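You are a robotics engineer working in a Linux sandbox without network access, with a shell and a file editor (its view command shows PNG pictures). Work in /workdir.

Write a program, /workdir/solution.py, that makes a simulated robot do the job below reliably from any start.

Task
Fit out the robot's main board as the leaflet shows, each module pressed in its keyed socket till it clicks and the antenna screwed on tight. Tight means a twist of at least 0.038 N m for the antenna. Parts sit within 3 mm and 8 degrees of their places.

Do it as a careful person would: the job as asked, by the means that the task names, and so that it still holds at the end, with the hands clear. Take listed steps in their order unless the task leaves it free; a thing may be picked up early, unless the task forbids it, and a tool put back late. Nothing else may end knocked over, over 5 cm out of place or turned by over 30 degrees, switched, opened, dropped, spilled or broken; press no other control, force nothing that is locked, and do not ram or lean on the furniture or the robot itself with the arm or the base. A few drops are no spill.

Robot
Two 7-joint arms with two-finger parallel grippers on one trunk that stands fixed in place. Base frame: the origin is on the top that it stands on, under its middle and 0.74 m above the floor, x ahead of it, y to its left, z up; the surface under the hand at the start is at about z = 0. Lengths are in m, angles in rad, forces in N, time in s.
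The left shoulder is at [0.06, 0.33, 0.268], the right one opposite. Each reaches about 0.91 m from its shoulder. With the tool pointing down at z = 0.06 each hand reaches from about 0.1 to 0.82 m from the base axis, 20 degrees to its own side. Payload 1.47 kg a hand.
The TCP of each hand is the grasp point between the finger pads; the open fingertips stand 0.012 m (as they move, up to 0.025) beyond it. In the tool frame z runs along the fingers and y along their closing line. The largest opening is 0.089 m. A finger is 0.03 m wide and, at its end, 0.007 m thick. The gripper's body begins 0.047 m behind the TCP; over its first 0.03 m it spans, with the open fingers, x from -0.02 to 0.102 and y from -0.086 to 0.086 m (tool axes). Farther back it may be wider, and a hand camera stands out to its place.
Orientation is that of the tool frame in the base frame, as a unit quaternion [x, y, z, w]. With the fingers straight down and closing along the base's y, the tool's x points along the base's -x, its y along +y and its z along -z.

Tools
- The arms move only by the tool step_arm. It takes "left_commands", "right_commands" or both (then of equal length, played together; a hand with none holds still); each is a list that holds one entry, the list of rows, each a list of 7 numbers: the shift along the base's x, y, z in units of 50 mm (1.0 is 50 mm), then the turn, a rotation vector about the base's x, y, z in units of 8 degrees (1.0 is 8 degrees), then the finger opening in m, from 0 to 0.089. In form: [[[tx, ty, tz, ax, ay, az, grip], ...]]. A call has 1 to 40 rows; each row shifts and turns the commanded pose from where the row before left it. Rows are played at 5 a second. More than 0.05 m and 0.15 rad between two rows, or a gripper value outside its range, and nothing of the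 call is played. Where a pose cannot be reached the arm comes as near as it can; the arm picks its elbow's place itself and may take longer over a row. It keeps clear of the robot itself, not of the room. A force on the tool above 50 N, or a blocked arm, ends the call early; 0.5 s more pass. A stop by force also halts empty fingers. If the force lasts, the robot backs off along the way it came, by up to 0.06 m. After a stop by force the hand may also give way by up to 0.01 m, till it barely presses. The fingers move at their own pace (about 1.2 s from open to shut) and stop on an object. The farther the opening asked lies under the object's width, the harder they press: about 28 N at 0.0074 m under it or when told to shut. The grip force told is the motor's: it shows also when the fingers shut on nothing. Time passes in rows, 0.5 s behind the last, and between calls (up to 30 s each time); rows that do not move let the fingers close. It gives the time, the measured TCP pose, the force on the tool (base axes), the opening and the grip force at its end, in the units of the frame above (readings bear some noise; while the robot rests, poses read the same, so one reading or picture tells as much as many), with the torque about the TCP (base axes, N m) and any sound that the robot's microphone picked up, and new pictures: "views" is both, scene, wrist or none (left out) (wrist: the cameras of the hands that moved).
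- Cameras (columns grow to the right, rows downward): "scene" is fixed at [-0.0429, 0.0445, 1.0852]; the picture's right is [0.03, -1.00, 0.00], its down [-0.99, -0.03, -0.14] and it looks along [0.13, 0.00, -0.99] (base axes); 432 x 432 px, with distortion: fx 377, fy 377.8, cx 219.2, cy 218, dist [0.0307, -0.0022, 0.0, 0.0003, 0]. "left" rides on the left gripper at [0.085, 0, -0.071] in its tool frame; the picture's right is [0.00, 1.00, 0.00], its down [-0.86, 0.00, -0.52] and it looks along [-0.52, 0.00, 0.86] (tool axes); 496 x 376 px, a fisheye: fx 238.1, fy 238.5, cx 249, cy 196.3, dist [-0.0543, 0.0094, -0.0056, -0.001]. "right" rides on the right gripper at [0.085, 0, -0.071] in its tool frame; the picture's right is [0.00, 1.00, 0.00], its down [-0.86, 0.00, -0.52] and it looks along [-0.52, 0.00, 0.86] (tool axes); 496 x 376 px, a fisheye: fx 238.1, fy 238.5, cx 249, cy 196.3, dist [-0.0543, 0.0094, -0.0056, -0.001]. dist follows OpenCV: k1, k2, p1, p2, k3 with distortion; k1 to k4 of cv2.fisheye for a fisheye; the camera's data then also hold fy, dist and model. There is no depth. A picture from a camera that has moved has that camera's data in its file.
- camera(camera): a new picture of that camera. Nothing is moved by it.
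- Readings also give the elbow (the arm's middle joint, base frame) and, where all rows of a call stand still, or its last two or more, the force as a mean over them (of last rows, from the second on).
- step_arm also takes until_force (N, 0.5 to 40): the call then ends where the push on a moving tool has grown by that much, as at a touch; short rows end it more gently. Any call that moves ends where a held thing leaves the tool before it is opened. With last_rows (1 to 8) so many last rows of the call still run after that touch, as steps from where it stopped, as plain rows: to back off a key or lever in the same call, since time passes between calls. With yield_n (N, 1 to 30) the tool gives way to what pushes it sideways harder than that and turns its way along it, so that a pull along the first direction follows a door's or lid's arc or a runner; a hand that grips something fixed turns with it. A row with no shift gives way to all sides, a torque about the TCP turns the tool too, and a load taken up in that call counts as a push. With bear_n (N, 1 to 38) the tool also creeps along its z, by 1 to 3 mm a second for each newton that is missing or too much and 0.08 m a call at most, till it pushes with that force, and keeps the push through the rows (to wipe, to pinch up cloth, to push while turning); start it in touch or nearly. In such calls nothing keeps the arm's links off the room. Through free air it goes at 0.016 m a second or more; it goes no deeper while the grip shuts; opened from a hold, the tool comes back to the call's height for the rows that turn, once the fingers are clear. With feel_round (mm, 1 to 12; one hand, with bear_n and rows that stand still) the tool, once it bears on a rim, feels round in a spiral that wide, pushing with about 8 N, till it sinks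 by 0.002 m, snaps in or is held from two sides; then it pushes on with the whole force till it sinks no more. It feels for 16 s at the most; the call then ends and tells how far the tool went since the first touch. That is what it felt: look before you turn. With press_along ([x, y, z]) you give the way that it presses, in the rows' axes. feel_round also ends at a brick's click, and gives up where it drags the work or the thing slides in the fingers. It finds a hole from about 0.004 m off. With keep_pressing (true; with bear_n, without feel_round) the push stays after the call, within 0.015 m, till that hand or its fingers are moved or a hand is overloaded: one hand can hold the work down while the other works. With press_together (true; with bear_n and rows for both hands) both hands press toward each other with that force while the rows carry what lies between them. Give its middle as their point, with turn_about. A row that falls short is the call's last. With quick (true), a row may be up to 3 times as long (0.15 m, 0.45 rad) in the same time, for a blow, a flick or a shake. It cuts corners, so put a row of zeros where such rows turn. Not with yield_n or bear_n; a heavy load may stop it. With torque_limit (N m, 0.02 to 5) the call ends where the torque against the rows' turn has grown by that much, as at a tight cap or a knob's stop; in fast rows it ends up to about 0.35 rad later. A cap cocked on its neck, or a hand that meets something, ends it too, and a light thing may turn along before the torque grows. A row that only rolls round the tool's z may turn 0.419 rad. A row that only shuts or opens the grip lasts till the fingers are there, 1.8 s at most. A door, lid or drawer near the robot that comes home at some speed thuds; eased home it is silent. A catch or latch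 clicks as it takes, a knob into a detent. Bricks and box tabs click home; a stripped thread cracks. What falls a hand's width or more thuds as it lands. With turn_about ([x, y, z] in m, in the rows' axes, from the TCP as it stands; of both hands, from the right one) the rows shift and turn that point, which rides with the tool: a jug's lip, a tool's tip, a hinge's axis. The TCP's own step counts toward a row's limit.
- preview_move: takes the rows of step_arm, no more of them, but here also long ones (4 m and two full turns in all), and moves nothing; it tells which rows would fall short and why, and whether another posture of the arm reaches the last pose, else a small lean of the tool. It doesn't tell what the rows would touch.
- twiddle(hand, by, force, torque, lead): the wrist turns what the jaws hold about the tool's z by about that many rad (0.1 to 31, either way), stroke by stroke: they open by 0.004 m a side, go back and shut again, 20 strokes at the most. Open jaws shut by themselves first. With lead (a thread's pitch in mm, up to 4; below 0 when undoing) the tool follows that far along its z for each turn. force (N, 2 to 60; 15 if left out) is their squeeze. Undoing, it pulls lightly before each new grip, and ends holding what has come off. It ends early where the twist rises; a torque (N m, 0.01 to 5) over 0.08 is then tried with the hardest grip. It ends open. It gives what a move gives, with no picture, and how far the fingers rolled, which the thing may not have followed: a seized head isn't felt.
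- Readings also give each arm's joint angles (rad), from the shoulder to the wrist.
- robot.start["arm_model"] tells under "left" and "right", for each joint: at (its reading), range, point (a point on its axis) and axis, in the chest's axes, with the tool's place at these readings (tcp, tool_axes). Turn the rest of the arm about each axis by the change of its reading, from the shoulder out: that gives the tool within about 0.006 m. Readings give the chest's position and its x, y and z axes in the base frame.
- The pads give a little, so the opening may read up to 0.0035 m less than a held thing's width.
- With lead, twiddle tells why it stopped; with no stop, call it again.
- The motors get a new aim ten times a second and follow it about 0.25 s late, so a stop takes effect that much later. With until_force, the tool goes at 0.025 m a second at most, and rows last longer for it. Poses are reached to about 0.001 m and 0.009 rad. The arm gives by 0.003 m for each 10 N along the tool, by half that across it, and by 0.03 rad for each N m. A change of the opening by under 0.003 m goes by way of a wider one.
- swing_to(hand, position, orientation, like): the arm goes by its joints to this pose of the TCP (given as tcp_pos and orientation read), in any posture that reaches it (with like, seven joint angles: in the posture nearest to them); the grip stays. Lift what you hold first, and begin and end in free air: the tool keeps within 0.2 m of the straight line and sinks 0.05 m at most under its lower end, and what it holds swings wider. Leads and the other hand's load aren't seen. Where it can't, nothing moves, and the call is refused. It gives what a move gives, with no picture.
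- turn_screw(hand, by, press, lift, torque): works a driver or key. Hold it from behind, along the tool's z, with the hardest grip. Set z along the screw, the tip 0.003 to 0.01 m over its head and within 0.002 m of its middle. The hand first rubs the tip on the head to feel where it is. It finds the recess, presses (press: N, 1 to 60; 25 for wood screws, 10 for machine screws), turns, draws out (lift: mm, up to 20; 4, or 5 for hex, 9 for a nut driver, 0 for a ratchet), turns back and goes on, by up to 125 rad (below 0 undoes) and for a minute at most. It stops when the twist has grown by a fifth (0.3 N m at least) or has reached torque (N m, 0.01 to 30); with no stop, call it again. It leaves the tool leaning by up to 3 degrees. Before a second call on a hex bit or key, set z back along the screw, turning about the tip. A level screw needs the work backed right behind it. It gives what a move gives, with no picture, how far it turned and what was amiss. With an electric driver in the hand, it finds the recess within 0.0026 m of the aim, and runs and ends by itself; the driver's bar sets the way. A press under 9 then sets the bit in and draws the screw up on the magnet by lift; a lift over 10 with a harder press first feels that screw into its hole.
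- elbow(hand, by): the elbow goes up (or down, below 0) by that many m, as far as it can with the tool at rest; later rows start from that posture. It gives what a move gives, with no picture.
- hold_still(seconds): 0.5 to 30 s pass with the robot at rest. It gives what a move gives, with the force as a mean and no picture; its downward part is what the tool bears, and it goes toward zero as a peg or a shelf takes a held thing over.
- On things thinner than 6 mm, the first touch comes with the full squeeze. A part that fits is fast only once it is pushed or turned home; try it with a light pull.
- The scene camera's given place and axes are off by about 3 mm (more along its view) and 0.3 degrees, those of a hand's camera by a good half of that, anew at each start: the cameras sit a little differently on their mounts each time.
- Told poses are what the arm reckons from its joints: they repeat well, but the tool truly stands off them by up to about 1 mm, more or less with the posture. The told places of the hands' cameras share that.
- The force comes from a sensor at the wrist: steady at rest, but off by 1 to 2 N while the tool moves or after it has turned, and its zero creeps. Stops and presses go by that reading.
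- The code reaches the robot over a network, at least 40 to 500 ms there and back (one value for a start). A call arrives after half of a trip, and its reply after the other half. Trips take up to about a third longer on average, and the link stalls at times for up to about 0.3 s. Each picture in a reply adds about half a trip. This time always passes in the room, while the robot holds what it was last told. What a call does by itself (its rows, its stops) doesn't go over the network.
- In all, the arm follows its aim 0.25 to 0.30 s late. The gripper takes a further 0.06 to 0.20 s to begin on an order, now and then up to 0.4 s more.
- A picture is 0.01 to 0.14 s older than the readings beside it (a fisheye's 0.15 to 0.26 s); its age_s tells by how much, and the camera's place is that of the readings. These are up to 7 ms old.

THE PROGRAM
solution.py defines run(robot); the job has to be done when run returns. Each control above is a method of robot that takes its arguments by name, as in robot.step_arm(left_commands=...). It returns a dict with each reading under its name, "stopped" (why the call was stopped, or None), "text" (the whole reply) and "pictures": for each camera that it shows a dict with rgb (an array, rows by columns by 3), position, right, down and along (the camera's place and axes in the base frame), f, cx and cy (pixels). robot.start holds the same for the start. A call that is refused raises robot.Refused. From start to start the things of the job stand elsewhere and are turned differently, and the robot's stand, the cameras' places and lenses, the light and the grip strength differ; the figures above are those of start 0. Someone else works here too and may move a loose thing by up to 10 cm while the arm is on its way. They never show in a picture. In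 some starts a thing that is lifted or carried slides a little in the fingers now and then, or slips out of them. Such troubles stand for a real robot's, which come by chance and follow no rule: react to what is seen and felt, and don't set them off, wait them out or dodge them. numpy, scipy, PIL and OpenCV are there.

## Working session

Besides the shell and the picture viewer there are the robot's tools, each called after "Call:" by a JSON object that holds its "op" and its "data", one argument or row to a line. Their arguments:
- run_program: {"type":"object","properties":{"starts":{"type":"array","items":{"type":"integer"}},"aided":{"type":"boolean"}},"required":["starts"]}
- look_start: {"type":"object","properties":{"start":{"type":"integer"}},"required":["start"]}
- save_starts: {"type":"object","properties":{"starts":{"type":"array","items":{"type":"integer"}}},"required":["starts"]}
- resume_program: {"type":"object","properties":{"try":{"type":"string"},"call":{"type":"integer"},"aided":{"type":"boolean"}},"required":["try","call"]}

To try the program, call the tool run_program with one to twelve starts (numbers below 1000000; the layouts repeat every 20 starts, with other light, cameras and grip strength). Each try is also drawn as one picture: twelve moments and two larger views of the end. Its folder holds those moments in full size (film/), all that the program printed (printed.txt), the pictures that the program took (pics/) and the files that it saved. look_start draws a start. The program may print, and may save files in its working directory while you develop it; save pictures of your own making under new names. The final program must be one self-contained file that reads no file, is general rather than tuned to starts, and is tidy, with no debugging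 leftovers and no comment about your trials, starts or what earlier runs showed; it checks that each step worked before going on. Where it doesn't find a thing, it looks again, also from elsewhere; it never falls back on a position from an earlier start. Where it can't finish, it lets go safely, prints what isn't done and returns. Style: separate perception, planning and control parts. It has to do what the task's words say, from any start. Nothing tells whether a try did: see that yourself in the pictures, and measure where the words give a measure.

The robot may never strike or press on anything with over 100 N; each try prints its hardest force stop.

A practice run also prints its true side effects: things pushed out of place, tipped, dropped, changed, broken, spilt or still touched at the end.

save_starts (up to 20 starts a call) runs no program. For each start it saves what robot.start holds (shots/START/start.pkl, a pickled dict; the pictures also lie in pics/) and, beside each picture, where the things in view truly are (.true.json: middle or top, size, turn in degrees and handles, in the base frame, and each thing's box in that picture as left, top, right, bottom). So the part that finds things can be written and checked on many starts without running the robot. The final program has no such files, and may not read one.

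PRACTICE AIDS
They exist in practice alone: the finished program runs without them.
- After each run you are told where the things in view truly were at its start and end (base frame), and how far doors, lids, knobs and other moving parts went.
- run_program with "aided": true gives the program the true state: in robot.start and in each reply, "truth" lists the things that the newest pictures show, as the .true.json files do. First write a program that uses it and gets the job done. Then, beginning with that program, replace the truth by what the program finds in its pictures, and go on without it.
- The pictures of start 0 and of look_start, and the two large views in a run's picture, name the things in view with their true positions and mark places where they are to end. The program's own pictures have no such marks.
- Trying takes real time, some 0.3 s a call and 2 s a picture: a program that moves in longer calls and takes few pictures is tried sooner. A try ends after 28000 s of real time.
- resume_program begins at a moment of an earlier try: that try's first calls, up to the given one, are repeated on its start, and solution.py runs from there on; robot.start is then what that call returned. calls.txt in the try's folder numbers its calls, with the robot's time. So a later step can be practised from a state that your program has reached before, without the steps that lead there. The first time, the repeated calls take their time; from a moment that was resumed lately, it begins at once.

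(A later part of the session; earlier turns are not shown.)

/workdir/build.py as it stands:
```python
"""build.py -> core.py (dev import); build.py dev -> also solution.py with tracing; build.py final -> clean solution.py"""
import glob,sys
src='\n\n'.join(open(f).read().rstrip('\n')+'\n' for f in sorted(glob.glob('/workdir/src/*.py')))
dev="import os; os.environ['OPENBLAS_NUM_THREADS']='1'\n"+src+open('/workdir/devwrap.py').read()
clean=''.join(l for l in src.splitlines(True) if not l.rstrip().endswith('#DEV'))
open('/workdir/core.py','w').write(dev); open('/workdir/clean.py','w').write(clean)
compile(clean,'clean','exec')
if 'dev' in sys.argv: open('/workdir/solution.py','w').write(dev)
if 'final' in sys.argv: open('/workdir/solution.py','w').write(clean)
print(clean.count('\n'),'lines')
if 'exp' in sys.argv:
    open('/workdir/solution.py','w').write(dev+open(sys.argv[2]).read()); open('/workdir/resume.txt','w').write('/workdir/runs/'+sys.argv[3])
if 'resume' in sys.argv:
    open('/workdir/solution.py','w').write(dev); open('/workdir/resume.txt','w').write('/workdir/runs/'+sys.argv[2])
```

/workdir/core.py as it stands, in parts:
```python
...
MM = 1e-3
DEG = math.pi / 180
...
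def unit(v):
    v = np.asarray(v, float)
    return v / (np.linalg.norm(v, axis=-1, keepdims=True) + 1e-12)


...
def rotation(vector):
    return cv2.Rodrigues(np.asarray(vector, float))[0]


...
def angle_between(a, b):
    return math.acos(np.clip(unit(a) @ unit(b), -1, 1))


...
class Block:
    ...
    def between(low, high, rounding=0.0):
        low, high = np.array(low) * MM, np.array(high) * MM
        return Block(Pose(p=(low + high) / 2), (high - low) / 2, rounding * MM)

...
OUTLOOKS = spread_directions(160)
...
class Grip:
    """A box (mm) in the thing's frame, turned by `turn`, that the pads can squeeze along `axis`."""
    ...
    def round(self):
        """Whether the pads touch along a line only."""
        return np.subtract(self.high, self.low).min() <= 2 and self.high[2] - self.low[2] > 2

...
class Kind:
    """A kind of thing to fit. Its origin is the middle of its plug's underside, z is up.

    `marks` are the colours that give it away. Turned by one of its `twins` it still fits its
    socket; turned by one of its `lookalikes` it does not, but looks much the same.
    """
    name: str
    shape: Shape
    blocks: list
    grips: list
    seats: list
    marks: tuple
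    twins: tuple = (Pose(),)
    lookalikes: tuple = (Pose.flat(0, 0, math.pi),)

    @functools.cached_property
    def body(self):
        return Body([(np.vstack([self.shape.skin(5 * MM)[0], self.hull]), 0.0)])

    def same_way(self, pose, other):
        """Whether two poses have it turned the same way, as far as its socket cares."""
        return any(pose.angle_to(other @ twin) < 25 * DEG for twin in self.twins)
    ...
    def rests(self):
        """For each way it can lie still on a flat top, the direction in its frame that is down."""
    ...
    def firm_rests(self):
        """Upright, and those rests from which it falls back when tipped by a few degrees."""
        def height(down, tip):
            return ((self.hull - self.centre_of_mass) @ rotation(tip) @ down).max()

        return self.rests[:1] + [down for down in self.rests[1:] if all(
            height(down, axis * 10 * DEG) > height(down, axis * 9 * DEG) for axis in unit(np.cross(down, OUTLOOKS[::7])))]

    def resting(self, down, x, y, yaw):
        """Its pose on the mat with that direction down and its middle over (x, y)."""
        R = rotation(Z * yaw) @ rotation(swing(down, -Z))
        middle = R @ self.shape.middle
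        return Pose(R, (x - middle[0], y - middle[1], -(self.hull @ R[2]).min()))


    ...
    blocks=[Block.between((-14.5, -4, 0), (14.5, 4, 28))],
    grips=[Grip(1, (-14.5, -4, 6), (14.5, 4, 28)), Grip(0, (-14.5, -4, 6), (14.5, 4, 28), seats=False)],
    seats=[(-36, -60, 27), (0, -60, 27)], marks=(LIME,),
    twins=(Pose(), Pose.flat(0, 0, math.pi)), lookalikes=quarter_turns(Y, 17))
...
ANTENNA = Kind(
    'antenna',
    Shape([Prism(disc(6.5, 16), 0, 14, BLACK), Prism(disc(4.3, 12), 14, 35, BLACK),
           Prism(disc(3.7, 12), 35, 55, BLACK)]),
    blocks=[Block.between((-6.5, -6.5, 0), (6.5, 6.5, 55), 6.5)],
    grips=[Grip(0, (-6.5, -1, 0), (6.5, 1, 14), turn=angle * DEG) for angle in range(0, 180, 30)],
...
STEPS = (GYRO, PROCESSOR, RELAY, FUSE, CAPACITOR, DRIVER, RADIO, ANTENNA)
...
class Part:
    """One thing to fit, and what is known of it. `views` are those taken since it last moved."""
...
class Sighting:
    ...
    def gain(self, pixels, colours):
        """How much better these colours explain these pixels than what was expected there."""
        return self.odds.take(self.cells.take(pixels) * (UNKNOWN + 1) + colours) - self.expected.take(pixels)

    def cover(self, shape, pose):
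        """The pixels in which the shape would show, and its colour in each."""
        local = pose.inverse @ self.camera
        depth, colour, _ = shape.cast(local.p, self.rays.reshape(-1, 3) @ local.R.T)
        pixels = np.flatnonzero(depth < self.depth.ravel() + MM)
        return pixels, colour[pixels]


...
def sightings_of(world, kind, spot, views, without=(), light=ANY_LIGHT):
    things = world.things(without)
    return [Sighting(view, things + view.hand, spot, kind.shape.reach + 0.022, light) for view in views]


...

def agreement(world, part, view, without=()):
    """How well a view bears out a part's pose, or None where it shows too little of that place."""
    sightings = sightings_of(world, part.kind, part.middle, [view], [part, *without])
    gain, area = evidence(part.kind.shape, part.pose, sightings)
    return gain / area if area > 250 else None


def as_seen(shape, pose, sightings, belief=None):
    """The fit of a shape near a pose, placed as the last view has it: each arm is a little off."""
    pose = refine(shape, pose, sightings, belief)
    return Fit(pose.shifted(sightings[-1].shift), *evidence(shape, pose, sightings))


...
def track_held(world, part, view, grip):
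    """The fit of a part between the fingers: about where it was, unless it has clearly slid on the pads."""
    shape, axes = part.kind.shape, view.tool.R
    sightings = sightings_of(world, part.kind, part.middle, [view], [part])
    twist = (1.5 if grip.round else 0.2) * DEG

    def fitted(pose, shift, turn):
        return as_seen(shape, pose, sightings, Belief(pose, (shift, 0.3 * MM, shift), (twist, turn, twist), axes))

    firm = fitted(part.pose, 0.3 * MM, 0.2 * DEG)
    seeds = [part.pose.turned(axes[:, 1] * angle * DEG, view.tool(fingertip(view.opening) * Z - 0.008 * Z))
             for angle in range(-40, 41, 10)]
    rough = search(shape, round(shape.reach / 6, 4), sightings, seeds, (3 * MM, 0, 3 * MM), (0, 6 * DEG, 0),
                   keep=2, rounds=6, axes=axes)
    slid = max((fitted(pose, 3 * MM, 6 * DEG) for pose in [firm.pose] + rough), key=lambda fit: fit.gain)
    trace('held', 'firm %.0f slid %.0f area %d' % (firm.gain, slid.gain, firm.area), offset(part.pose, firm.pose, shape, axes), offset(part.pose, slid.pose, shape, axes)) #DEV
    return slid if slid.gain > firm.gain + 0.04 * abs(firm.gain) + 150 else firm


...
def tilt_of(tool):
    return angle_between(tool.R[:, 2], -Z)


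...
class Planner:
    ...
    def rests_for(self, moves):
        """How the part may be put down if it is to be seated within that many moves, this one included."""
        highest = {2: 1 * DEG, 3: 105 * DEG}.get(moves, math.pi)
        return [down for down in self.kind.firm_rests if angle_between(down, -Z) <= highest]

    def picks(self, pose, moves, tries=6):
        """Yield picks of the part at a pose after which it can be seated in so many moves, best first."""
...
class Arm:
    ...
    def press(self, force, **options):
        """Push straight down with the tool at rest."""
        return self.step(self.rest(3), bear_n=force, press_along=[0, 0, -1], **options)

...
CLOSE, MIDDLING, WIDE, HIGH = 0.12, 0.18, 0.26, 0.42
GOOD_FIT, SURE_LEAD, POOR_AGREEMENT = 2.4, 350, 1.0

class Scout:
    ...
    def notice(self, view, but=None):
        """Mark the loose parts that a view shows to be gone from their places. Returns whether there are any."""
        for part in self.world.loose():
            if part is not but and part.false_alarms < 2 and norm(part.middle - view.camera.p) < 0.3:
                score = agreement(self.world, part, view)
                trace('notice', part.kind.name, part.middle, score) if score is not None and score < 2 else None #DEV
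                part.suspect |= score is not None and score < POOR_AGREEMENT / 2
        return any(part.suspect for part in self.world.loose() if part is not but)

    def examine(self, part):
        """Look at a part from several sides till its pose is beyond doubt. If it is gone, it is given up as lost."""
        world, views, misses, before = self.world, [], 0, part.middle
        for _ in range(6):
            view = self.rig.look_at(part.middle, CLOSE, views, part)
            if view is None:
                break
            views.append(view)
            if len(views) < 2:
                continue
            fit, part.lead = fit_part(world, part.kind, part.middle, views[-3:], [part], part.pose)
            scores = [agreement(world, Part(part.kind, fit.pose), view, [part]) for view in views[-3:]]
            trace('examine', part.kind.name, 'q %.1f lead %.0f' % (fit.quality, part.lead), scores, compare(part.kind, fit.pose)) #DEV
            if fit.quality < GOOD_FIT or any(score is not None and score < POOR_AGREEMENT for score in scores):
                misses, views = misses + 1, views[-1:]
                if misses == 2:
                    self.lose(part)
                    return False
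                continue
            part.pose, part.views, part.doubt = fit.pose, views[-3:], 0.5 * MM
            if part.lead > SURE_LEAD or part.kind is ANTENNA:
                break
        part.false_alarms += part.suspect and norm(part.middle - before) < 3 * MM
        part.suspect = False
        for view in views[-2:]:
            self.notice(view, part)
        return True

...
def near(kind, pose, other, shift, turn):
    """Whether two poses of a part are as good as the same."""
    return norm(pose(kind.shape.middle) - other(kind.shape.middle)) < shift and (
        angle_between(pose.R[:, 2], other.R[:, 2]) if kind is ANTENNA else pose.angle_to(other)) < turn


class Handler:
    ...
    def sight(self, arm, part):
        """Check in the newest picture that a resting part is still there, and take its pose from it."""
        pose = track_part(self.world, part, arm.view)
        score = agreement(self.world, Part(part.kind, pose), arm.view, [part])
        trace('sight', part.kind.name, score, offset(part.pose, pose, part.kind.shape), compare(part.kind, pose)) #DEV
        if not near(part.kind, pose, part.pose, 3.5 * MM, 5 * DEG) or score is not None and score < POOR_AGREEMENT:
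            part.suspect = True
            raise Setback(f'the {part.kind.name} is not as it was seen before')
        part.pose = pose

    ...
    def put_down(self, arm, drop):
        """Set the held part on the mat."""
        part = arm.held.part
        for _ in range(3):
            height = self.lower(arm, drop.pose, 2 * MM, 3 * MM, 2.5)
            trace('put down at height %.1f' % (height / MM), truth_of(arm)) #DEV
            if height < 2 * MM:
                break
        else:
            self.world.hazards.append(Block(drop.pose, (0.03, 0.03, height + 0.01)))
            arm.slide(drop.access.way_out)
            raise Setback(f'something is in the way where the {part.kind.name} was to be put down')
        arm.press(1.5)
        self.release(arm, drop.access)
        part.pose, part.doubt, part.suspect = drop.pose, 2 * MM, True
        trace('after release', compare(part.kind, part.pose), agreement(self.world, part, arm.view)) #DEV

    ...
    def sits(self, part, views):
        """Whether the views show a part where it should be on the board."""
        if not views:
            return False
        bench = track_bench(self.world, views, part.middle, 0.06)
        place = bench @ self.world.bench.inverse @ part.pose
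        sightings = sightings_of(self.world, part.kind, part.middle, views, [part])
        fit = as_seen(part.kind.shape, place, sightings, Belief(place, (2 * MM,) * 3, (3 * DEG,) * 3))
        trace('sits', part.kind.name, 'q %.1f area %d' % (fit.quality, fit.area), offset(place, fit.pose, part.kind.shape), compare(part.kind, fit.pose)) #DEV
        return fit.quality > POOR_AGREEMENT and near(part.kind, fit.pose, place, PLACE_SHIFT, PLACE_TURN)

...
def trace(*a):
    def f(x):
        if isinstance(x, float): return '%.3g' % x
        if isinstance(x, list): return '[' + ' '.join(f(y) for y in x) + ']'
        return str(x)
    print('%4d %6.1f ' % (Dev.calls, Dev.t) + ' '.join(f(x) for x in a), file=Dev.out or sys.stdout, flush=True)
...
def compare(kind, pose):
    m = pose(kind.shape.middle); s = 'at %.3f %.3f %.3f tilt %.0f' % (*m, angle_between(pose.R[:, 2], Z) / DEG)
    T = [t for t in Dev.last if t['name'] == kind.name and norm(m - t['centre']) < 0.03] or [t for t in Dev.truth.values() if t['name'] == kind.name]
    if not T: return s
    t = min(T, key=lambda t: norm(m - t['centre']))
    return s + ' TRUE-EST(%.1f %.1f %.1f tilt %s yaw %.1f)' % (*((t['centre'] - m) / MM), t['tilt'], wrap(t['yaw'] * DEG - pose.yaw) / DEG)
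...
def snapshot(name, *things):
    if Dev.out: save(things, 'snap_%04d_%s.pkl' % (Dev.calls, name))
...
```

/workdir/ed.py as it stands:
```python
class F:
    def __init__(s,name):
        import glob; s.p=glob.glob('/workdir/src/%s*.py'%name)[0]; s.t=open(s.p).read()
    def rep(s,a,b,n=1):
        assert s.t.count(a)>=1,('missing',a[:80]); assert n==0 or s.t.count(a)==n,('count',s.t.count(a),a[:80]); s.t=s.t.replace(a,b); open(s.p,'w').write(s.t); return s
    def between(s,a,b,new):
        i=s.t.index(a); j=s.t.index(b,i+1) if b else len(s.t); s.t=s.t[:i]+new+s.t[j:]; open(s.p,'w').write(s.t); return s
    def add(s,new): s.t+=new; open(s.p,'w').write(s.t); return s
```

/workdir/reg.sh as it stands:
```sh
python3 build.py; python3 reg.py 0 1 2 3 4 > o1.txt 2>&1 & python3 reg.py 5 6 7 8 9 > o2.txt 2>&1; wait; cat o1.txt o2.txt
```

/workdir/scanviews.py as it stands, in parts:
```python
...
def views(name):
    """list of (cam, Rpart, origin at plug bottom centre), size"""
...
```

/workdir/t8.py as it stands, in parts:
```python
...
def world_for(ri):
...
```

```bash
cd /workdir; python3 - <<'E'
from ed import F
f=F('36')
f.between("def agreement(","def as_seen",'''def shows_gone(world, part, view, without=()):
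    """Whether a view shows, where a part should be, too much of what lies behind it."""
    sighting, = sightings_of(world, part.kind, part.middle, [view], [part, *without])
    pixels, colours = sighting.cover(part.kind.shape, part.pose)
    bare = (sighting.gain(pixels, colours) < -2) & (sighting.expected.take(pixels) > 0)
    trace('      bare', part.kind.name, 'share %.2f of %d, gain %.1f' % (bare.sum() / (len(pixels) + 1), len(pixels), sighting.gain(pixels, colours).sum() / (len(pixels) + 1))) if bare.sum() > 0.1 * len(pixels) else None #DEV
    return bare.sum() > 0.22 * len(pixels) + 60


''')
f.rep("    return slid if slid.gain > firm.gain + 0.04 * abs(firm.gain) + 150 else firm","    snapshot('held', world, part, view, grip) #DEV\n    return slid if slid.quality > 1.5 and slid.gain > firm.gain + 0.04 * abs(firm.gain) + 200 else firm")
f=F('78')
f.rep("GOOD_FIT, SURE_LEAD, POOR_AGREEMENT = 2.4, 350, 1.0","FAIR_FIT, GOOD_FIT, SURE_LEAD = 1.0, 2.2, 350")
f.between("                score = agreement(self.world, part, view)","        return any(part.suspect","                part.suspect |= shows_gone(self.world, part, view)\n")
f.between("            scores = [agreement","                misses, views",'''            gone = [shows_gone(world, Part(part.kind, fit.pose), view, [part]) for view in views[-3:]]
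            trace('examine', part.kind.name, 'q %.1f lead %.0f' % (fit.quality, part.lead), gone, compare(part.kind, fit.pose)) #DEV
            snapshot('examine', world, part, views, fit) #DEV
            if fit.quality < GOOD_FIT or any(gone):
''')
f=F('80')
f.rep("score = agreement(self.world, Part(part.kind, pose), arm.view, [part])","gone = shows_gone(self.world, Part(part.kind, pose), arm.view, [part])")
f.rep("part.kind.name, score, offset","part.kind.name, gone, offset")
f.rep("if not near(part.kind, pose, part.pose, 3.5 * MM, 5 * DEG) or score is not None and score < POOR_AGREEMENT:","if gone or not near(part.kind, pose, part.pose, 3.5 * MM, 5 * DEG):")
f.rep("        arm.press(1.5)\n","").rep(", agreement(self.world, part, arm.view)) #DEV",") #DEV").rep("fit.quality > POOR_AGREEMENT","fit.quality > FAIR_FIT")
f=F('20')
f.rep('''    grips=[Grip(1, (-14.5, -4, 6), (14.5, 4, 28)), Grip(0, (-14.5, -4, 6), (14.5, 4, 28), seats=False)],
    seats=[(-36, -60, 27), (0, -60, 27)], marks=(LIME,),''','''    grips=[Grip(1, (-14.5, -4, 6), (14.5, 4, 28)), Grip(0, (-14.5, -4, 6), (14.5, 4, 28), seats=False),
           Grip(2, (-12, -1.1, 0), (12, 1.1, 28), seats=False)],
    seats=[(-36, -60, 27), (0, -60, 27)], marks=(LIME,), stands=False,''')
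f.rep("    marks: tuple\n    twins","    marks: tuple\n    stands: bool = True\n    twins")
f.rep('''`marks` are the colours that give it away. Turned by one of its `twins` it still fits its
    socket; turned by one of its `lookalikes` it does not, but looks much the same.''','''`marks` are the colours that give it away. It `stands` if it can be set down on its plug. Turned
    by one of its `twins` it still fits its socket; turned by one of its `lookalikes` it does not,
    but looks much the same.''')
f.rep('''"""Upright, and those rests from which it falls back when tipped by a few degrees."""''','''"""The ways to put it down: upright, and those to which it falls back when tipped a little."""''')
f.rep("return self.rests[:1] + [down","return self.rests[:self.stands] + [down")
F('55').rep("highest = {2: 1 * DEG, 3: 105 * DEG}.get(moves, math.pi)","highest = {2: 1 * DEG if self.kind.stands else 95 * DEG, 3: 105 * DEG}.get(moves, math.pi)")
E
python3 build.py; cat t8.py; python3 -c "
from core import *
for k in STEPS: print(k.name,k.centre_of_mass/MM,np.round(k.firm_rests,2).tolist())"
```

```text
2495 lines
from ds import *
from core import *
import time,sys
np.set_printoptions(precision=3,suppress=True,linewidth=220)
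import os
def world_for(ri):
    fn=f'w{ri}.pkl'; D=load(RUNS[ri]); W=world_of(D)
    if not os.path.exists(fn):
        calibrated(D); vs=[l['view'] for l in D['log'] if l['tag'] in('rise','high','survey')]
        W.bench=find_bench(W,vs[:5]); W.leaflet=find_leaflet(W,vs[:5]); W.table=find_table(W,vs)
        W.parts.append(Part(ANTENNA,W.bench@Pose(p=ANTENNA_PIN))); find_parts(W,vs)
        if W.missing(): find_parts(W,vs)
        F=[f for f in pickle.load(open('f1.pkl','rb'))+pickle.load(open('f2.pkl','rb')) if f['run']==ri and f['ok']]
        for p in W.parts:
            for f in F:
                if f['name']==p.kind.name and norm(p.middle-f['truth']['centre'])<0.01: p.pose=settled(W,p.kind,Pose(f['R'],f['p']),[p])
        pickle.dump((W.bench,W.leaflet,W.table,[(p.kind.name,p.pose) for p in W.parts]),open(fn,'wb'))
    W.bench,W.leaflet,W.table,ps=pickle.load(open(fn,'rb')); K={k.name:k for k in STEPS}
    W.parts=[Part(K[n],p,doubt=0.0005) for n,p in ps]; W.bench=Pose.flat(*W.bench.p[:2],W.bench.yaw)
    return W
if __name__=='__main__':
  for ri in map(int,sys.argv[1:]):
    W=world_for(ri); print(RUNS[ri],W.bench.p)
    for k in STEPS:
        for p in W.loose(k):
            while p.seat is None:
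                t=time.time(); P=Planner(W,p); pick=next(P.plans(),None)
                if not pick: print('  NOPLAN',k.name,p.middle,'t %.1f'%(time.time()-t)); W.parts.remove(p); break
                drop=next(P.drops(pick.arm,pick.grasp,pick.moves)); a=pick.access
                if pick.moves>1 or time.time()-t>1 or tilt_of(a.tool)>.1: print('  %-9s %s tilt %3.0f: %s moves %d axis %d tilts %.0f/%.0f gap %.1f/%.1f play %.1f -> %s tilt %.0f t %.1f'%(k.name[:9],p.middle,angle_between(p.pose.R[:,2],Z)/DEG,'LR'[W.arms.index(pick.arm)],pick.moves,pick.grasp.grip.axis,tilt_of(a.tool)/DEG,tilt_of(drop.access.tool)/DEG,*[hand_body(x.opening).clearance(P.obstacles[pick.arm],x.tool)/MM for x in (a,drop.access)],(a.opening-pick.grasp.grip.width)/2/MM,drop.pose.p,angle_between(drop.pose.R[:,2],Z)/DEG,time.time()-t))
                p.pose,p.seat=drop.pose,drop.seat
gyro module [-0.1185 -0.1916  9.4236] [[-0.0, -0.0, -1.0], [0.0, -1.0, 0.0], [-0.0, -0.89, -0.45], [1.0, -0.0, 0.0], [0.83, -0.0, -0.55], [-1.0, 0.0, -0.0], [-0.83, -0.0, -0.55], [0.0, 1.0, 0.0], [0.0, 0.89, -0.45], [0.0, -0.0, 1.0]]
processor board [-1.7702  0.1358 14.806 ] [[-0.0, -0.0, -1.0], [1.0, -0.0, -0.08], [-1.0, 0.0, -0.08], [-0.0, -0.0, 1.0]]
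relay [-0.2541 -0.1106 15.367 ] [[-0.0, -0.0, -1.0], [1.0, -0.0, -0.0], [0.0, -1.0, 0.0], [-0.0, 1.0, -0.0], [-1.0, 0.0, 0.0], [-0.0, -0.0, 1.0]]
fuse [-0.    -0.    16.477] [[1.0, 0.0, 0.0], [0.0, -1.0, 0.0], [-1.0, 0.0, 0.0], [-0.0, 1.0, -0.0], [0.0, -0.0, 1.0]]
capacitor [-0.0008  0.0869 24.2437] [[-0.0, -0.0, -1.0], [-1.0, 0.0, 0.02], [0.85, 0.52, 0.07], [1.0, -0.0, 0.02], [0.0, -1.0, 0.02], [0.0, 1.0, 0.02], [0.71, 0.71, 0.06], [0.0, -0.0, 1.0]]
driver card [ 0.0629  0.0415 22.5731] [[-0.0, -0.0, -1.0], [0.14, 0.99, 0.04], [0.01, 0.0, 1.0], [-1.0, -0.0, 0.0], [1.0, 0.0, 0.0]]
radio module [-0.1593 -0.2869 10.8738] [[-0.0, -0.0, -1.0], [0.72, -0.0, 0.69], [-0.72, 0.0, 0.69], [0.0, -0.6, 0.8], [-0.0, 0.6, 0.8], [-0.0, -0.77, -0.64], [0.83, -0.0, -0.55], [0.0, 1.0, 0.03], [-1.0, -0.0, 0.03], [-0.0, 0.77, -0.64], [1.0, 0.0, 0.03], [0.0, -1.0, 0.03], [0.0, -0.0, 1.0]]
antenna [ 0.     -0.     19.8486] [[-0.0, -0.0, -1.0], [-0.83, -0.55, 0.07], [0.98, -0.19, 0.07], [0.98, 0.19, 0.07], [0.83, 0.55, 0.07], [-0.55, 0.83, 0.07], [-0.71, -0.71, 0.07], [0.55, -0.83, 0.07], [0.55, 0.83, 0.07], [-0.98, 0.19, 0.07], [-0.98, -0.19, 0.07], [0.19, -0.98, 0.07], [0.83, -0.55, 0.07], [-0.83, 0.55, 0.07], [-0.19, -0.98, 0.07], [-0.55, -0.83, 0.07], [0.19, 0.98, 0.07], [-0.19, 0.98, 0.07]]
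```

```bash
cd /workdir; sed -i 's/P.plans()/P.plans(range(1,5))/' t8.py; (python3 t8.py 0 1 2 3 > o1.txt 2>&1 & python3 t8.py 4 5 6 7 > o2.txt 2>&1; wait); cat o1.txt o2.txt | cut -c1-200
```

```text
016_start1 [ 0.329 -0.05   0.   ]
  NOPLAN fuse [0.427 0.112 0.004] t 58.6
  driver ca [0.226 0.252 0.007] tilt  92: R moves 3 axis 1 tilts 3/5 gap 3.8/5.0 play 7.0 -> [ 0.49  -0.398  0.005] tilt 90 t 1.3
  driver ca [ 0.5   -0.38   0.006] tilt  90: R moves 2 axis 1 tilts 30/60 gap 3.9/12.7 play 7.0 -> [ 0.5  -0.38 -0.  ] tilt 0 t 0.5
  driver ca [0.313 0.07  0.023] tilt   8: R moves 1 axis 0 tilts 8/0 gap 10.6/8.5 play 7.0 -> [ 0.304 -0.114  0.027] tilt 0 t 0.0
  radio mod [ 0.201 -0.237  0.011] tilt 134: R moves 3 axis 1 tilts 24/18 gap 6.1/7.1 play 7.0 -> [ 0.374 -0.491  0.011] tilt 92 t 1.8
  radio mod [ 0.38  -0.48   0.011] tilt  92: R moves 2 axis 1 tilts 32/60 gap 5.3/3.9 play 7.0 -> [ 0.5  -0.48 -0.  ] tilt 0 t 1.3
  antenna   [ 0.301 -0.349  0.038] tilt   0: R moves 1 axis 0 tilts 5/5 gap 4.6/5.8 play 7.0 -> [ 0.341 -0.05   0.067] tilt 0 t 1.5
016_start2 [ 0.231 -0.001  0.   ]
  gyro modu [0.016 0.108 0.008] tilt   0: L moves 1 axis 0 tilts 15/15 gap 3.3/3.1 play 7.0 -> [ 0.235 -0.001  0.027] tilt 0 t 0.3
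  NOPLAN fuse [0.11  0.191 0.003] t 76.5
  fuse      [0.17  0.112 0.013] tilt 180: L moves 2 axis 1 tilts 30/60 gap 2.4/5.9 play 7.0 -> [-0.034 -0.18   0.014] tilt 90 t 1.1
  fuse      [-0.02  -0.18   0.015] tilt  90: L moves 1 axis 1 tilts 60/30 gap 3.9/7.8 play 7.0 -> [0.171 0.036 0.027] tilt 0 t 0.1
  driver ca [0.084 0.004 0.02 ] tilt   0: L moves 1 axis 0 tilts 30/30 gap 3.8/10.9 play 7.0 -> [ 0.256 -0.065  0.027] tilt 0 t 1.5
  driver ca [0.229 0.12  0.01 ] tilt  83: R moves 2 axis 1 tilts 38/45 gap 4.0/6.9 play 7.0 -> [ 0.4 -0.4 -0. ] tilt 0 t 0.8
  driver ca [0.081 0.166 0.02 ] tilt   0: L moves 1 axis 0 tilts 20/20 gap 20.0/12.1 play 7.0 -> [0.206 0.063 0.027] tilt 0 t 0.1
  radio mod [ 0.219 -0.413  0.012] tilt   0: R moves 1 axis 0 tilts 20/20 gap 8.6/3.1 play 7.0 -> [ 0.243 -0.001  0.047] tilt 0 t 0.2
  antenna   [ 0.202 -0.299  0.039] tilt   0: L moves 1 axis 0 tilts 15/15 gap 5.6/6.1 play 7.0 -> [ 0.243 -0.001  0.067] tilt 0 t 3.3
016_start5 [ 0.279 -0.051  0.   ]
  gyro modu [ 0.227 -0.169  0.008] tilt  90: L moves 3 axis 1 tilts 10/10 gap 1.7/6.4 play 7.0 -> [0.404 0.427 0.008] tilt 90 t 7.3
  gyro modu [0.4   0.42  0.008] tilt  90: L moves 2 axis 1 tilts 30/60 gap 1.7/1.8 play 7.0 -> [ 0.58  0.44 -0.  ] tilt 0 t 0.9
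  processor [ 0.17  -0.359  0.014] tilt   0: R moves 1 axis 0 tilts 30/30 gap 7.9/9.0 play 7.0 -> [ 0.283 -0.051  0.027] tilt 0 t 0.2
  driver ca [ 0.09  -0.003  0.022] tilt   0: L moves 1 axis 0 tilts 25/25 gap 4.2/2.3 play 7.0 -> [0.254 0.013 0.027] tilt 0 t 2.4
  antenna   [ 0.252 -0.35   0.039] tilt   0: L moves 1 axis 0 tilts 10/10 gap 4.9/5.5 play 7.0 -> [ 0.291 -0.051  0.067] tilt 0 t 0.7
016_start6 [ 0.328 -0.051  0.   ]
  processor [ 0.164 -0.258  0.014] tilt   0: L moves 1 axis 1 tilts 15/15 gap 6.3/9.1 play 7.0 -> [ 0.332 -0.051  0.027] tilt 0 t 0.2
  NOPLAN fuse [0.431 0.214 0.005] t 52.3
  capacitor [ 0.195 -0.003  0.012] tilt  91: R moves 2 axis 0 tilts 34/60 gap 1.6/12.0 play 7.0 -> [ 0.46 -0.46 -0.  ] tilt 0 t 1.3
  driver ca [0.163 0.294 0.021] tilt   0: L moves 1 axis 0 tilts 30/30 gap 14.3/11.0 play 7.0 -> [0.354 0.013 0.027] tilt 0 t 1.3
  driver ca [0.145 0.202 0.021] tilt   0: R moves 1 axis 0 tilts 25/25 gap 8.6/13.0 play 7.0 -> [0.304 0.013 0.027] tilt 0 t 1.1
  antenna   [ 0.3   -0.35   0.039] tilt   0: R moves 1 axis 0 tilts 5/5 gap 5.5/5.8 play 7.0 -> [ 0.34  -0.051  0.067] tilt 0 t 1.2
016_start7 [ 0.332 -0.05   0.   ]
  relay     [ 0.433 -0.264  0.012] tilt  90: L moves 3 axis 2 tilts 15/30 gap 4.3/5.2 play 7.0 -> [0.386 0.42  0.011] tilt 90 t 4.5
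  relay     [0.4   0.42  0.011] tilt  90: L moves 2 axis 1 tilts 45/45 gap 3.7/7.7 play 7.0 -> [ 0.4   0.44 -0.  ] tilt 0 t 0.2
  fuse      [0.232 0.321 0.014] tilt   0: R moves 1 axis 1 tilts 10/10 gap 11.7/8.8 play 7.0 -> [ 0.271 -0.014  0.027] tilt 0 t 0.1
  NOPLAN driver card [0.436 0.219 0.007] t 2.8
  driver ca [0.091 0.132 0.022] tilt   0: L moves 1 axis 0 tilts 15/15 gap 26.3/17.3 play 7.0 -> [ 0.357 -0.114  0.027] tilt 0 t 0.1
  radio mod [ 0.338 -0.162  0.012] tilt 139: R moves 3 axis 1 tilts 14/33 gap 2.1/3.1 play 7.0 -> [ 0.526 -0.389  0.011] tilt 92 t 2.4
  radio mod [ 0.52  -0.4    0.011] tilt  92: R moves 2 axis 1 tilts 32/60 gap 3.4/2.8 play 7.0 -> [ 0.58 -0.4  -0.  ] tilt 0 t 0.6
  antenna   [ 0.305 -0.349  0.039] tilt   0: R moves 1 axis 0 tilts 5/5 gap 5.1/5.8 play 7.0 -> [ 0.344 -0.05   0.067] tilt 0 t 1.2
016_start10 [ 0.28 -0.05  0.  ]
  NOPLAN fuse [0.4   0.23  0.004] t 62.1
  NOPLAN fuse [0.253 0.34  0.004] t 66.9
  driver ca [0.186 0.173 0.022] tilt   9: R moves 1 axis 0 tilts 9/0 gap 12.9/14.3 play 7.0 -> [0.305 0.014 0.027] tilt 0 t 0.1
  driver ca [ 0.084 -0.027  0.021] tilt   0: L moves 2 axis 1 tilts 15/15 gap 3.3/27.7 play 7.0 -> [ 0.44  0.34 -0.  ] tilt 0 t 2.4
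  driver ca [0.099 0.074 0.02 ] tilt   0: L moves 1 axis 0 tilts 30/30 gap 2.4/8.1 play 4.5 -> [0.255 0.014 0.027] tilt 0 t 2.2
  radio mod [ 0.235 -0.397  0.013] tilt   5: R moves 1 axis 0 tilts 15/15 gap 4.1/3.4 play 7.0 -> [ 0.292 -0.05   0.047] tilt 0 t 0.3
  antenna   [ 0.252 -0.349  0.038] tilt   0: L moves 1 axis 0 tilts 10/10 gap 4.5/5.5 play 7.0 -> [ 0.292 -0.05   0.067] tilt 0 t 0.7
016_start11 [ 0.33 -0.05  0.  ]
  gyro modu [0.359 0.069 0.008] tilt  56: R moves 1 axis 1 tilts 51/5 gap 2.7/4.6 play 7.0 -> [ 0.334 -0.05   0.027] tilt 0 t 0.4
  processor [ 0.423 -0.261  0.016] tilt   7: R moves 1 axis 0 tilts 7/0 gap 8.8/9.3 play 7.0 -> [ 0.334 -0.05   0.027] tilt 0 t 0.0
  capacitor [ 0.316 -0.165  0.016] tilt  81: L moves 2 axis 0 tilts 25/60 gap 2.6/8.9 play 7.0 -> [ 0.54  0.38 -0.  ] tilt 0 t 6.6
  capacitor [ 0.133 -0.216  0.022] tilt   0: L moves 1 axis 0 tilts 15/15 gap 16.9/2.9 play 7.0 -> [ 0.394 -0.073  0.027] tilt 0 t 3.0
  driver ca [0.141 0.209 0.02 ] tilt   0: L moves 1 axis 0 tilts 30/30 gap 5.0/12.6 play 4.5 -> [0.305 0.014 0.027] tilt 0 t 2.0
  driver ca [0.092 0.221 0.022] tilt   0: R moves 1 axis 0 tilts 30/30 gap 14.5/11.0 play 7.0 -> [ 0.355 -0.114  0.027] tilt 0 t 3.7
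  antenna   [ 0.303 -0.349  0.039] tilt   0: R moves 1 axis 0 tilts 5/5 gap 5.2/5.7 play 7.0 -> [ 0.342 -0.05   0.067] tilt 0 t 1.6
016_start15 [ 0.279 -0.1    0.   ]
  driver ca [0.345 0.251 0.023] tilt   8: L moves 1 axis 0 tilts 8/0 gap 17.8/14.3 play 7.0 -> [ 0.254 -0.036  0.027] tilt 0 t 0.1
  driver ca [0.19  0.039 0.023] tilt  13: L moves 1 axis 0 tilts 13/0 gap 15.1/8.5 play 7.0 -> [ 0.254 -0.164  0.027] tilt 0 t 0.0
  radio mod [ 0.186 -0.416  0.012] tilt   2: R moves 1 axis 0 tilts 26/25 gap 3.8/2.6 play 7.0 -> [ 0.291 -0.1    0.047] tilt 0 t 0.5
  antenna   [ 0.252 -0.399  0.038] tilt   0: R moves 1 axis 0 tilts 10/10 gap 4.1/5.4 play 7.0 -> [ 0.291 -0.1    0.067] tilt 0 t 1.0
```

```bash
cd /workdir; python3 - <<'E'
from ed import F
f=F('20')
f.rep('''    @property
    def round(self):''','''    @property
    def closing(self):
        return rotation(Z * self.turn)[:, self.axis]

    @property
    def round(self):''')
f.rep('''Grip(0, (-14.5, -4, 6), (14.5, 4, 28), seats=False),
           Grip(2, (-12, -1.1, 0), (12, 1.1, 28), seats=False)],''','''Grip(0, (-14.5, -4, 6), (14.5, 4, 28), seats=False)],''')
f.between("    @functools.cached_property\n    def firm_rests","    def resting(",'''    def rests_firmly(self, down):
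        """Whether it falls back to that rest when tipped by some degrees."""
        def height(tip):
            return ((self.hull - self.centre_of_mass) @ rotation(tip) @ down).max()

        return all(height(axis * 10 * DEG) > height(axis * 9 * DEG) for axis in unit(np.cross(down, OUTLOOKS[::7])))

''')
f=F('55')
f.rep("def holds(grip, R, poses, seating):",'''@functools.lru_cache(maxsize=None)
def stages(kind):
    """The ways to put a part down, in groups: those from which it takes one move to seat it, two, and so on."""
    def linked(downs, goals, grips):
        return [down for down in downs if any(
            angle_between(down, goal) < 105 * DEG and max(abs(down @ grip.closing), abs(goal @ grip.closing)) < 0.3
            for goal in goals for grip in grips)]

    left = [down for down in kind.rests[1:] if kind.rests_firmly(down)]
    groups = [[-Z] if kind.stands else linked(left, [-Z], [grip for grip in kind.grips if grip.seats])]
    while groups[-1]:
        left = [down for down in left if all(down is not other for other in groups[-1])]
        groups.append(linked(left, groups[-1], kind.grips))
    return groups[:-1]


def holds(grip, R, poses, seating):''')
f.between("    def rests_for(self, moves):","    def picks(",'''    def rests_for(self, moves):
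        """How to put the part down if it is to be seated in that many moves, this one included."""
        groups = stages(self.kind)
        return groups[min(moves - 2, len(groups) - 1)] if moves else sum(groups, [])

''')
f.rep("part.R @ rotation(Z * grip.turn)[:, grip.axis]","part.R @ grip.closing")
f.rep("candidates += [(cost + angle_between(down, -Z) + tilt_of(tool),","candidates += [(cost + tilt_of(tool),")
E
python3 build.py; python3 -c "
from core import *
from t8 import world_for
for k in STEPS: print(k.name,[np.round(g,1).tolist() for g in stages(k)] if k is not ANTENNA else [len(g) for g in stages(k)])
for i in range(8): c=world_for(i).table.corners; print(c.min(0),c.max(0))"
(python3 t8.py 0 1 2 3 > o1.txt 2>&1 & python3 t8.py 4 5 6 7 > o2.txt 2>&1; wait); cat o1.txt o2.txt | grep -v "tilt   [0-9]: . moves 1" | cut -c1-200
```

```text
2512 lines
gyro module [[[-0.0, -0.0, -1.0]], [[0.0, -1.0, 0.0], [-0.0, -0.9, -0.4], [1.0, -0.0, 0.0], [0.8, -0.0, -0.6], [-1.0, 0.0, -0.0], [-0.8, -0.0, -0.6], [0.0, 1.0, 0.0], [0.0, 0.9, -0.4]], [[0.0, -0.0, 1.0]]]
processor board [[[-0.0, -0.0, -1.0]], [[1.0, -0.0, -0.1], [-1.0, 0.0, -0.1]], [[-0.0, -0.0, 1.0]]]
relay [[[-0.0, -0.0, -1.0]], [[1.0, -0.0, -0.0], [0.0, -1.0, 0.0], [-0.0, 1.0, -0.0], [-1.0, 0.0, 0.0]], [[-0.0, -0.0, 1.0]]]
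fuse [[[1.0, 0.0, 0.0], [-1.0, 0.0, 0.0]], [[0.0, -0.0, 1.0]], [[0.0, -1.0, 0.0], [-0.0, 1.0, -0.0]]]
capacitor [[[-0.0, -0.0, -1.0]], [[-1.0, 0.0, 0.0], [0.8, 0.5, 0.1], [1.0, -0.0, 0.0], [0.0, -1.0, 0.0], [0.0, 1.0, 0.0], [0.7, 0.7, 0.1]], [[0.0, -0.0, 1.0]]]
driver card [[[-0.0, -0.0, -1.0]], [[0.1, 1.0, 0.0], [-1.0, -0.0, 0.0], [1.0, 0.0, 0.0]], [[0.0, 0.0, 1.0]]]
radio module [[[-0.0, -0.0, -1.0]], [[-0.0, -0.8, -0.6], [0.8, -0.0, -0.6], [0.0, 1.0, 0.0], [-1.0, -0.0, 0.0], [-0.0, 0.8, -0.6], [1.0, 0.0, 0.0], [0.0, -1.0, 0.0]], [[0.7, -0.0, 0.7], [-0.7, 0.0, 0.7], [0.0, -0.6, 0.8], [-0.0, 0.6, 0.8], [0.0, -0.0, 1.0]]]
antenna [1, 17]
[-0.012 -0.676 -0.01 ] [0.764 0.576 0.   ]
[-0.136 -0.628 -0.01 ] [0.668 0.424 0.   ]
[-0.088 -0.684 -0.01 ] [0.716 0.576 0.   ]
[-0.036 -0.672 -0.01 ] [0.76 0.58 0.  ]
[-0.04  -0.672 -0.01 ] [0.776 0.584 0.   ]
[-0.052 -0.68  -0.01 ] [0.716 0.584 0.   ]
[-0.036 -0.672 -0.01 ] [0.764 0.584 0.   ]
[-0.088 -0.724 -0.01 ] [0.716 0.528 0.   ]
016_start1 [ 0.329 -0.05   0.   ]
  fuse      [0.427 0.112 0.004] tilt  88: L moves 4 axis 0 tilts 9/10 gap 2.4/4.0 play 4.5 -> [0.42  0.406 0.004] tilt 90 t 2.2
  fuse      [0.42  0.42  0.004] tilt  90: R moves 3 axis 0 tilts 60/30 gap 1.7/6.0 play 7.0 -> [ 0.5   -0.38   0.028] tilt 180 t 0.5
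  fuse      [ 0.5   -0.38   0.014] tilt 180: R moves 2 axis 1 tilts 45/45 gap 4.1/7.5 play 7.0 -> [ 0.5   -0.394  0.014] tilt 90 t 0.3
  fuse      [ 0.5   -0.38   0.015] tilt  90: L moves 1 axis 1 tilts 60/30 gap 3.9/7.8 play 7.0 -> [ 0.269 -0.014  0.027] tilt 0 t 0.1
  driver ca [0.226 0.252 0.007] tilt  92: R moves 3 axis 1 tilts 3/5 gap 3.8/5.0 play 7.0 -> [ 0.49  -0.398  0.005] tilt 90 t 1.0
  driver ca [ 0.5   -0.38   0.006] tilt  90: R moves 2 axis 1 tilts 30/60 gap 3.9/12.7 play 7.0 -> [ 0.5  -0.38 -0.  ] tilt 0 t 0.4
  radio mod [ 0.201 -0.237  0.011] tilt 134: R moves 3 axis 1 tilts 24/18 gap 6.1/7.1 play 7.0 -> [ 0.374 -0.491  0.011] tilt 92 t 1.2
  radio mod [ 0.38  -0.48   0.011] tilt  92: R moves 2 axis 1 tilts 32/60 gap 5.3/3.9 play 7.0 -> [ 0.5  -0.48 -0.  ] tilt 0 t 0.8
016_start2 [ 0.231 -0.001  0.   ]
  fuse      [0.11  0.191 0.003] tilt  90: R moves 4 axis 0 tilts 15/15 gap 2.0/3.9 play 7.0 -> [ 0.4   -0.386  0.004] tilt 90 t 2.7
  fuse      [ 0.4   -0.4    0.004] tilt  90: L moves 3 axis 0 tilts 55/35 gap 3.1/4.8 play 7.0 -> [ 0.38  -0.28   0.028] tilt 180 t 1.7
  fuse      [ 0.38  -0.28   0.014] tilt 180: R moves 2 axis 1 tilts 45/45 gap 4.1/7.5 play 7.0 -> [ 0.4   -0.386  0.014] tilt 90 t 0.2
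  fuse      [ 0.4   -0.4    0.015] tilt  90: R moves 1 axis 1 tilts 60/30 gap 3.9/7.8 play 7.0 -> [ 0.171 -0.     0.027] tilt 0 t 0.1
  fuse      [0.17  0.112 0.013] tilt 180: R moves 2 axis 1 tilts 30/60 gap 2.4/5.9 play 7.0 -> [ 0.527 -0.432  0.014] tilt 90 t 1.5
  fuse      [ 0.52  -0.42   0.015] tilt  90: R moves 1 axis 1 tilts 60/30 gap 3.9/7.6 play 7.0 -> [0.171 0.036 0.027] tilt 0 t 0.0
  driver ca [0.229 0.12  0.01 ] tilt  83: R moves 2 axis 1 tilts 38/45 gap 4.0/6.9 play 7.0 -> [ 0.4 -0.4 -0. ] tilt 0 t 0.8
016_start5 [ 0.279 -0.051  0.   ]
  gyro modu [ 0.227 -0.169  0.008] tilt  90: L moves 3 axis 1 tilts 10/10 gap 1.7/6.4 play 7.0 -> [0.404 0.427 0.008] tilt 90 t 5.3
  gyro modu [0.4   0.42  0.008] tilt  90: L moves 2 axis 1 tilts 30/60 gap 1.7/1.8 play 7.0 -> [ 0.58  0.44 -0.  ] tilt 0 t 0.6
016_start6 [ 0.328 -0.051  0.   ]
  fuse      [0.431 0.214 0.005] tilt  90: R moves 3 axis 0 tilts 60/30 gap 2.7/6.0 play 7.0 -> [ 0.46  -0.46   0.028] tilt 180 t 0.5
  fuse      [ 0.46  -0.46   0.014] tilt 180: R moves 2 axis 1 tilts 45/45 gap 4.1/7.5 play 7.0 -> [ 0.46  -0.474  0.014] tilt 90 t 0.3
  fuse      [ 0.46  -0.46   0.015] tilt  90: R moves 1 axis 1 tilts 60/30 gap 3.9/7.6 play 7.0 -> [ 0.268 -0.015  0.027] tilt 0 t 0.1
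  capacitor [ 0.195 -0.003  0.012] tilt  91: R moves 2 axis 0 tilts 34/60 gap 1.6/12.0 play 7.0 -> [ 0.46 -0.46 -0.  ] tilt 0 t 1.3
016_start7 [ 0.332 -0.05   0.   ]
  relay     [ 0.433 -0.264  0.012] tilt  90: L moves 3 axis 2 tilts 15/30 gap 4.3/5.2 play 7.0 -> [0.386 0.42  0.011] tilt 90 t 4.9
  relay     [0.4   0.42  0.011] tilt  90: L moves 2 axis 1 tilts 45/45 gap 3.7/7.7 play 7.0 -> [ 0.4   0.44 -0.  ] tilt 0 t 0.2
  NOPLAN driver card [0.436 0.219 0.007] t 1.6
  radio mod [ 0.338 -0.162  0.012] tilt 139: R moves 3 axis 1 tilts 14/33 gap 2.1/3.1 play 7.0 -> [ 0.526 -0.389  0.011] tilt 92 t 2.7
  radio mod [ 0.52  -0.4    0.011] tilt  92: R moves 2 axis 1 tilts 32/60 gap 3.4/2.8 play 7.0 -> [ 0.58 -0.4  -0.  ] tilt 0 t 0.7
016_start10 [ 0.28 -0.05  0.  ]
  fuse      [0.4   0.23  0.004] tilt  90: R moves 4 axis 0 tilts 0/0 gap 3.5/3.9 play 7.0 -> [ 0.44  -0.514  0.004] tilt 90 t 1.4
  fuse      [ 0.44  -0.5    0.004] tilt  90: R moves 3 axis 0 tilts 60/30 gap 1.7/6.0 play 7.0 -> [ 0.44  -0.5    0.028] tilt 180 t 0.7
  fuse      [ 0.44  -0.5    0.014] tilt 180: R moves 2 axis 1 tilts 45/45 gap 4.1/7.5 play 7.0 -> [ 0.44  -0.486  0.014] tilt 90 t 0.6
  fuse      [ 0.44  -0.5    0.015] tilt  90: R moves 1 axis 1 tilts 60/30 gap 3.9/7.6 play 7.0 -> [ 0.22  -0.014  0.027] tilt 0 t 0.1
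  NOPLAN fuse [0.253 0.34  0.004] t 29.6
  driver ca [ 0.084 -0.027  0.021] tilt   0: L moves 2 axis 1 tilts 15/15 gap 3.3/27.7 play 7.0 -> [ 0.44  0.34 -0.  ] tilt 0 t 2.3
016_start11 [ 0.33 -0.05  0.  ]
  gyro modu [0.359 0.069 0.008] tilt  56: R moves 1 axis 1 tilts 51/5 gap 2.7/4.6 play 7.0 -> [ 0.334 -0.05   0.027] tilt 0 t 0.4
  capacitor [ 0.316 -0.165  0.016] tilt  81: L moves 2 axis 0 tilts 25/60 gap 2.6/8.9 play 7.0 -> [ 0.54  0.38 -0.  ] tilt 0 t 6.6
016_start15 [ 0.279 -0.1    0.   ]
  driver ca [0.19  0.039 0.023] tilt  13: L moves 1 axis 0 tilts 13/0 gap 15.1/8.5 play 7.0 -> [ 0.254 -0.164  0.027] tilt 0 t 0.0
```

```bash
cd /workdir; python3 build.py dev
```

```text
2512 lines
```

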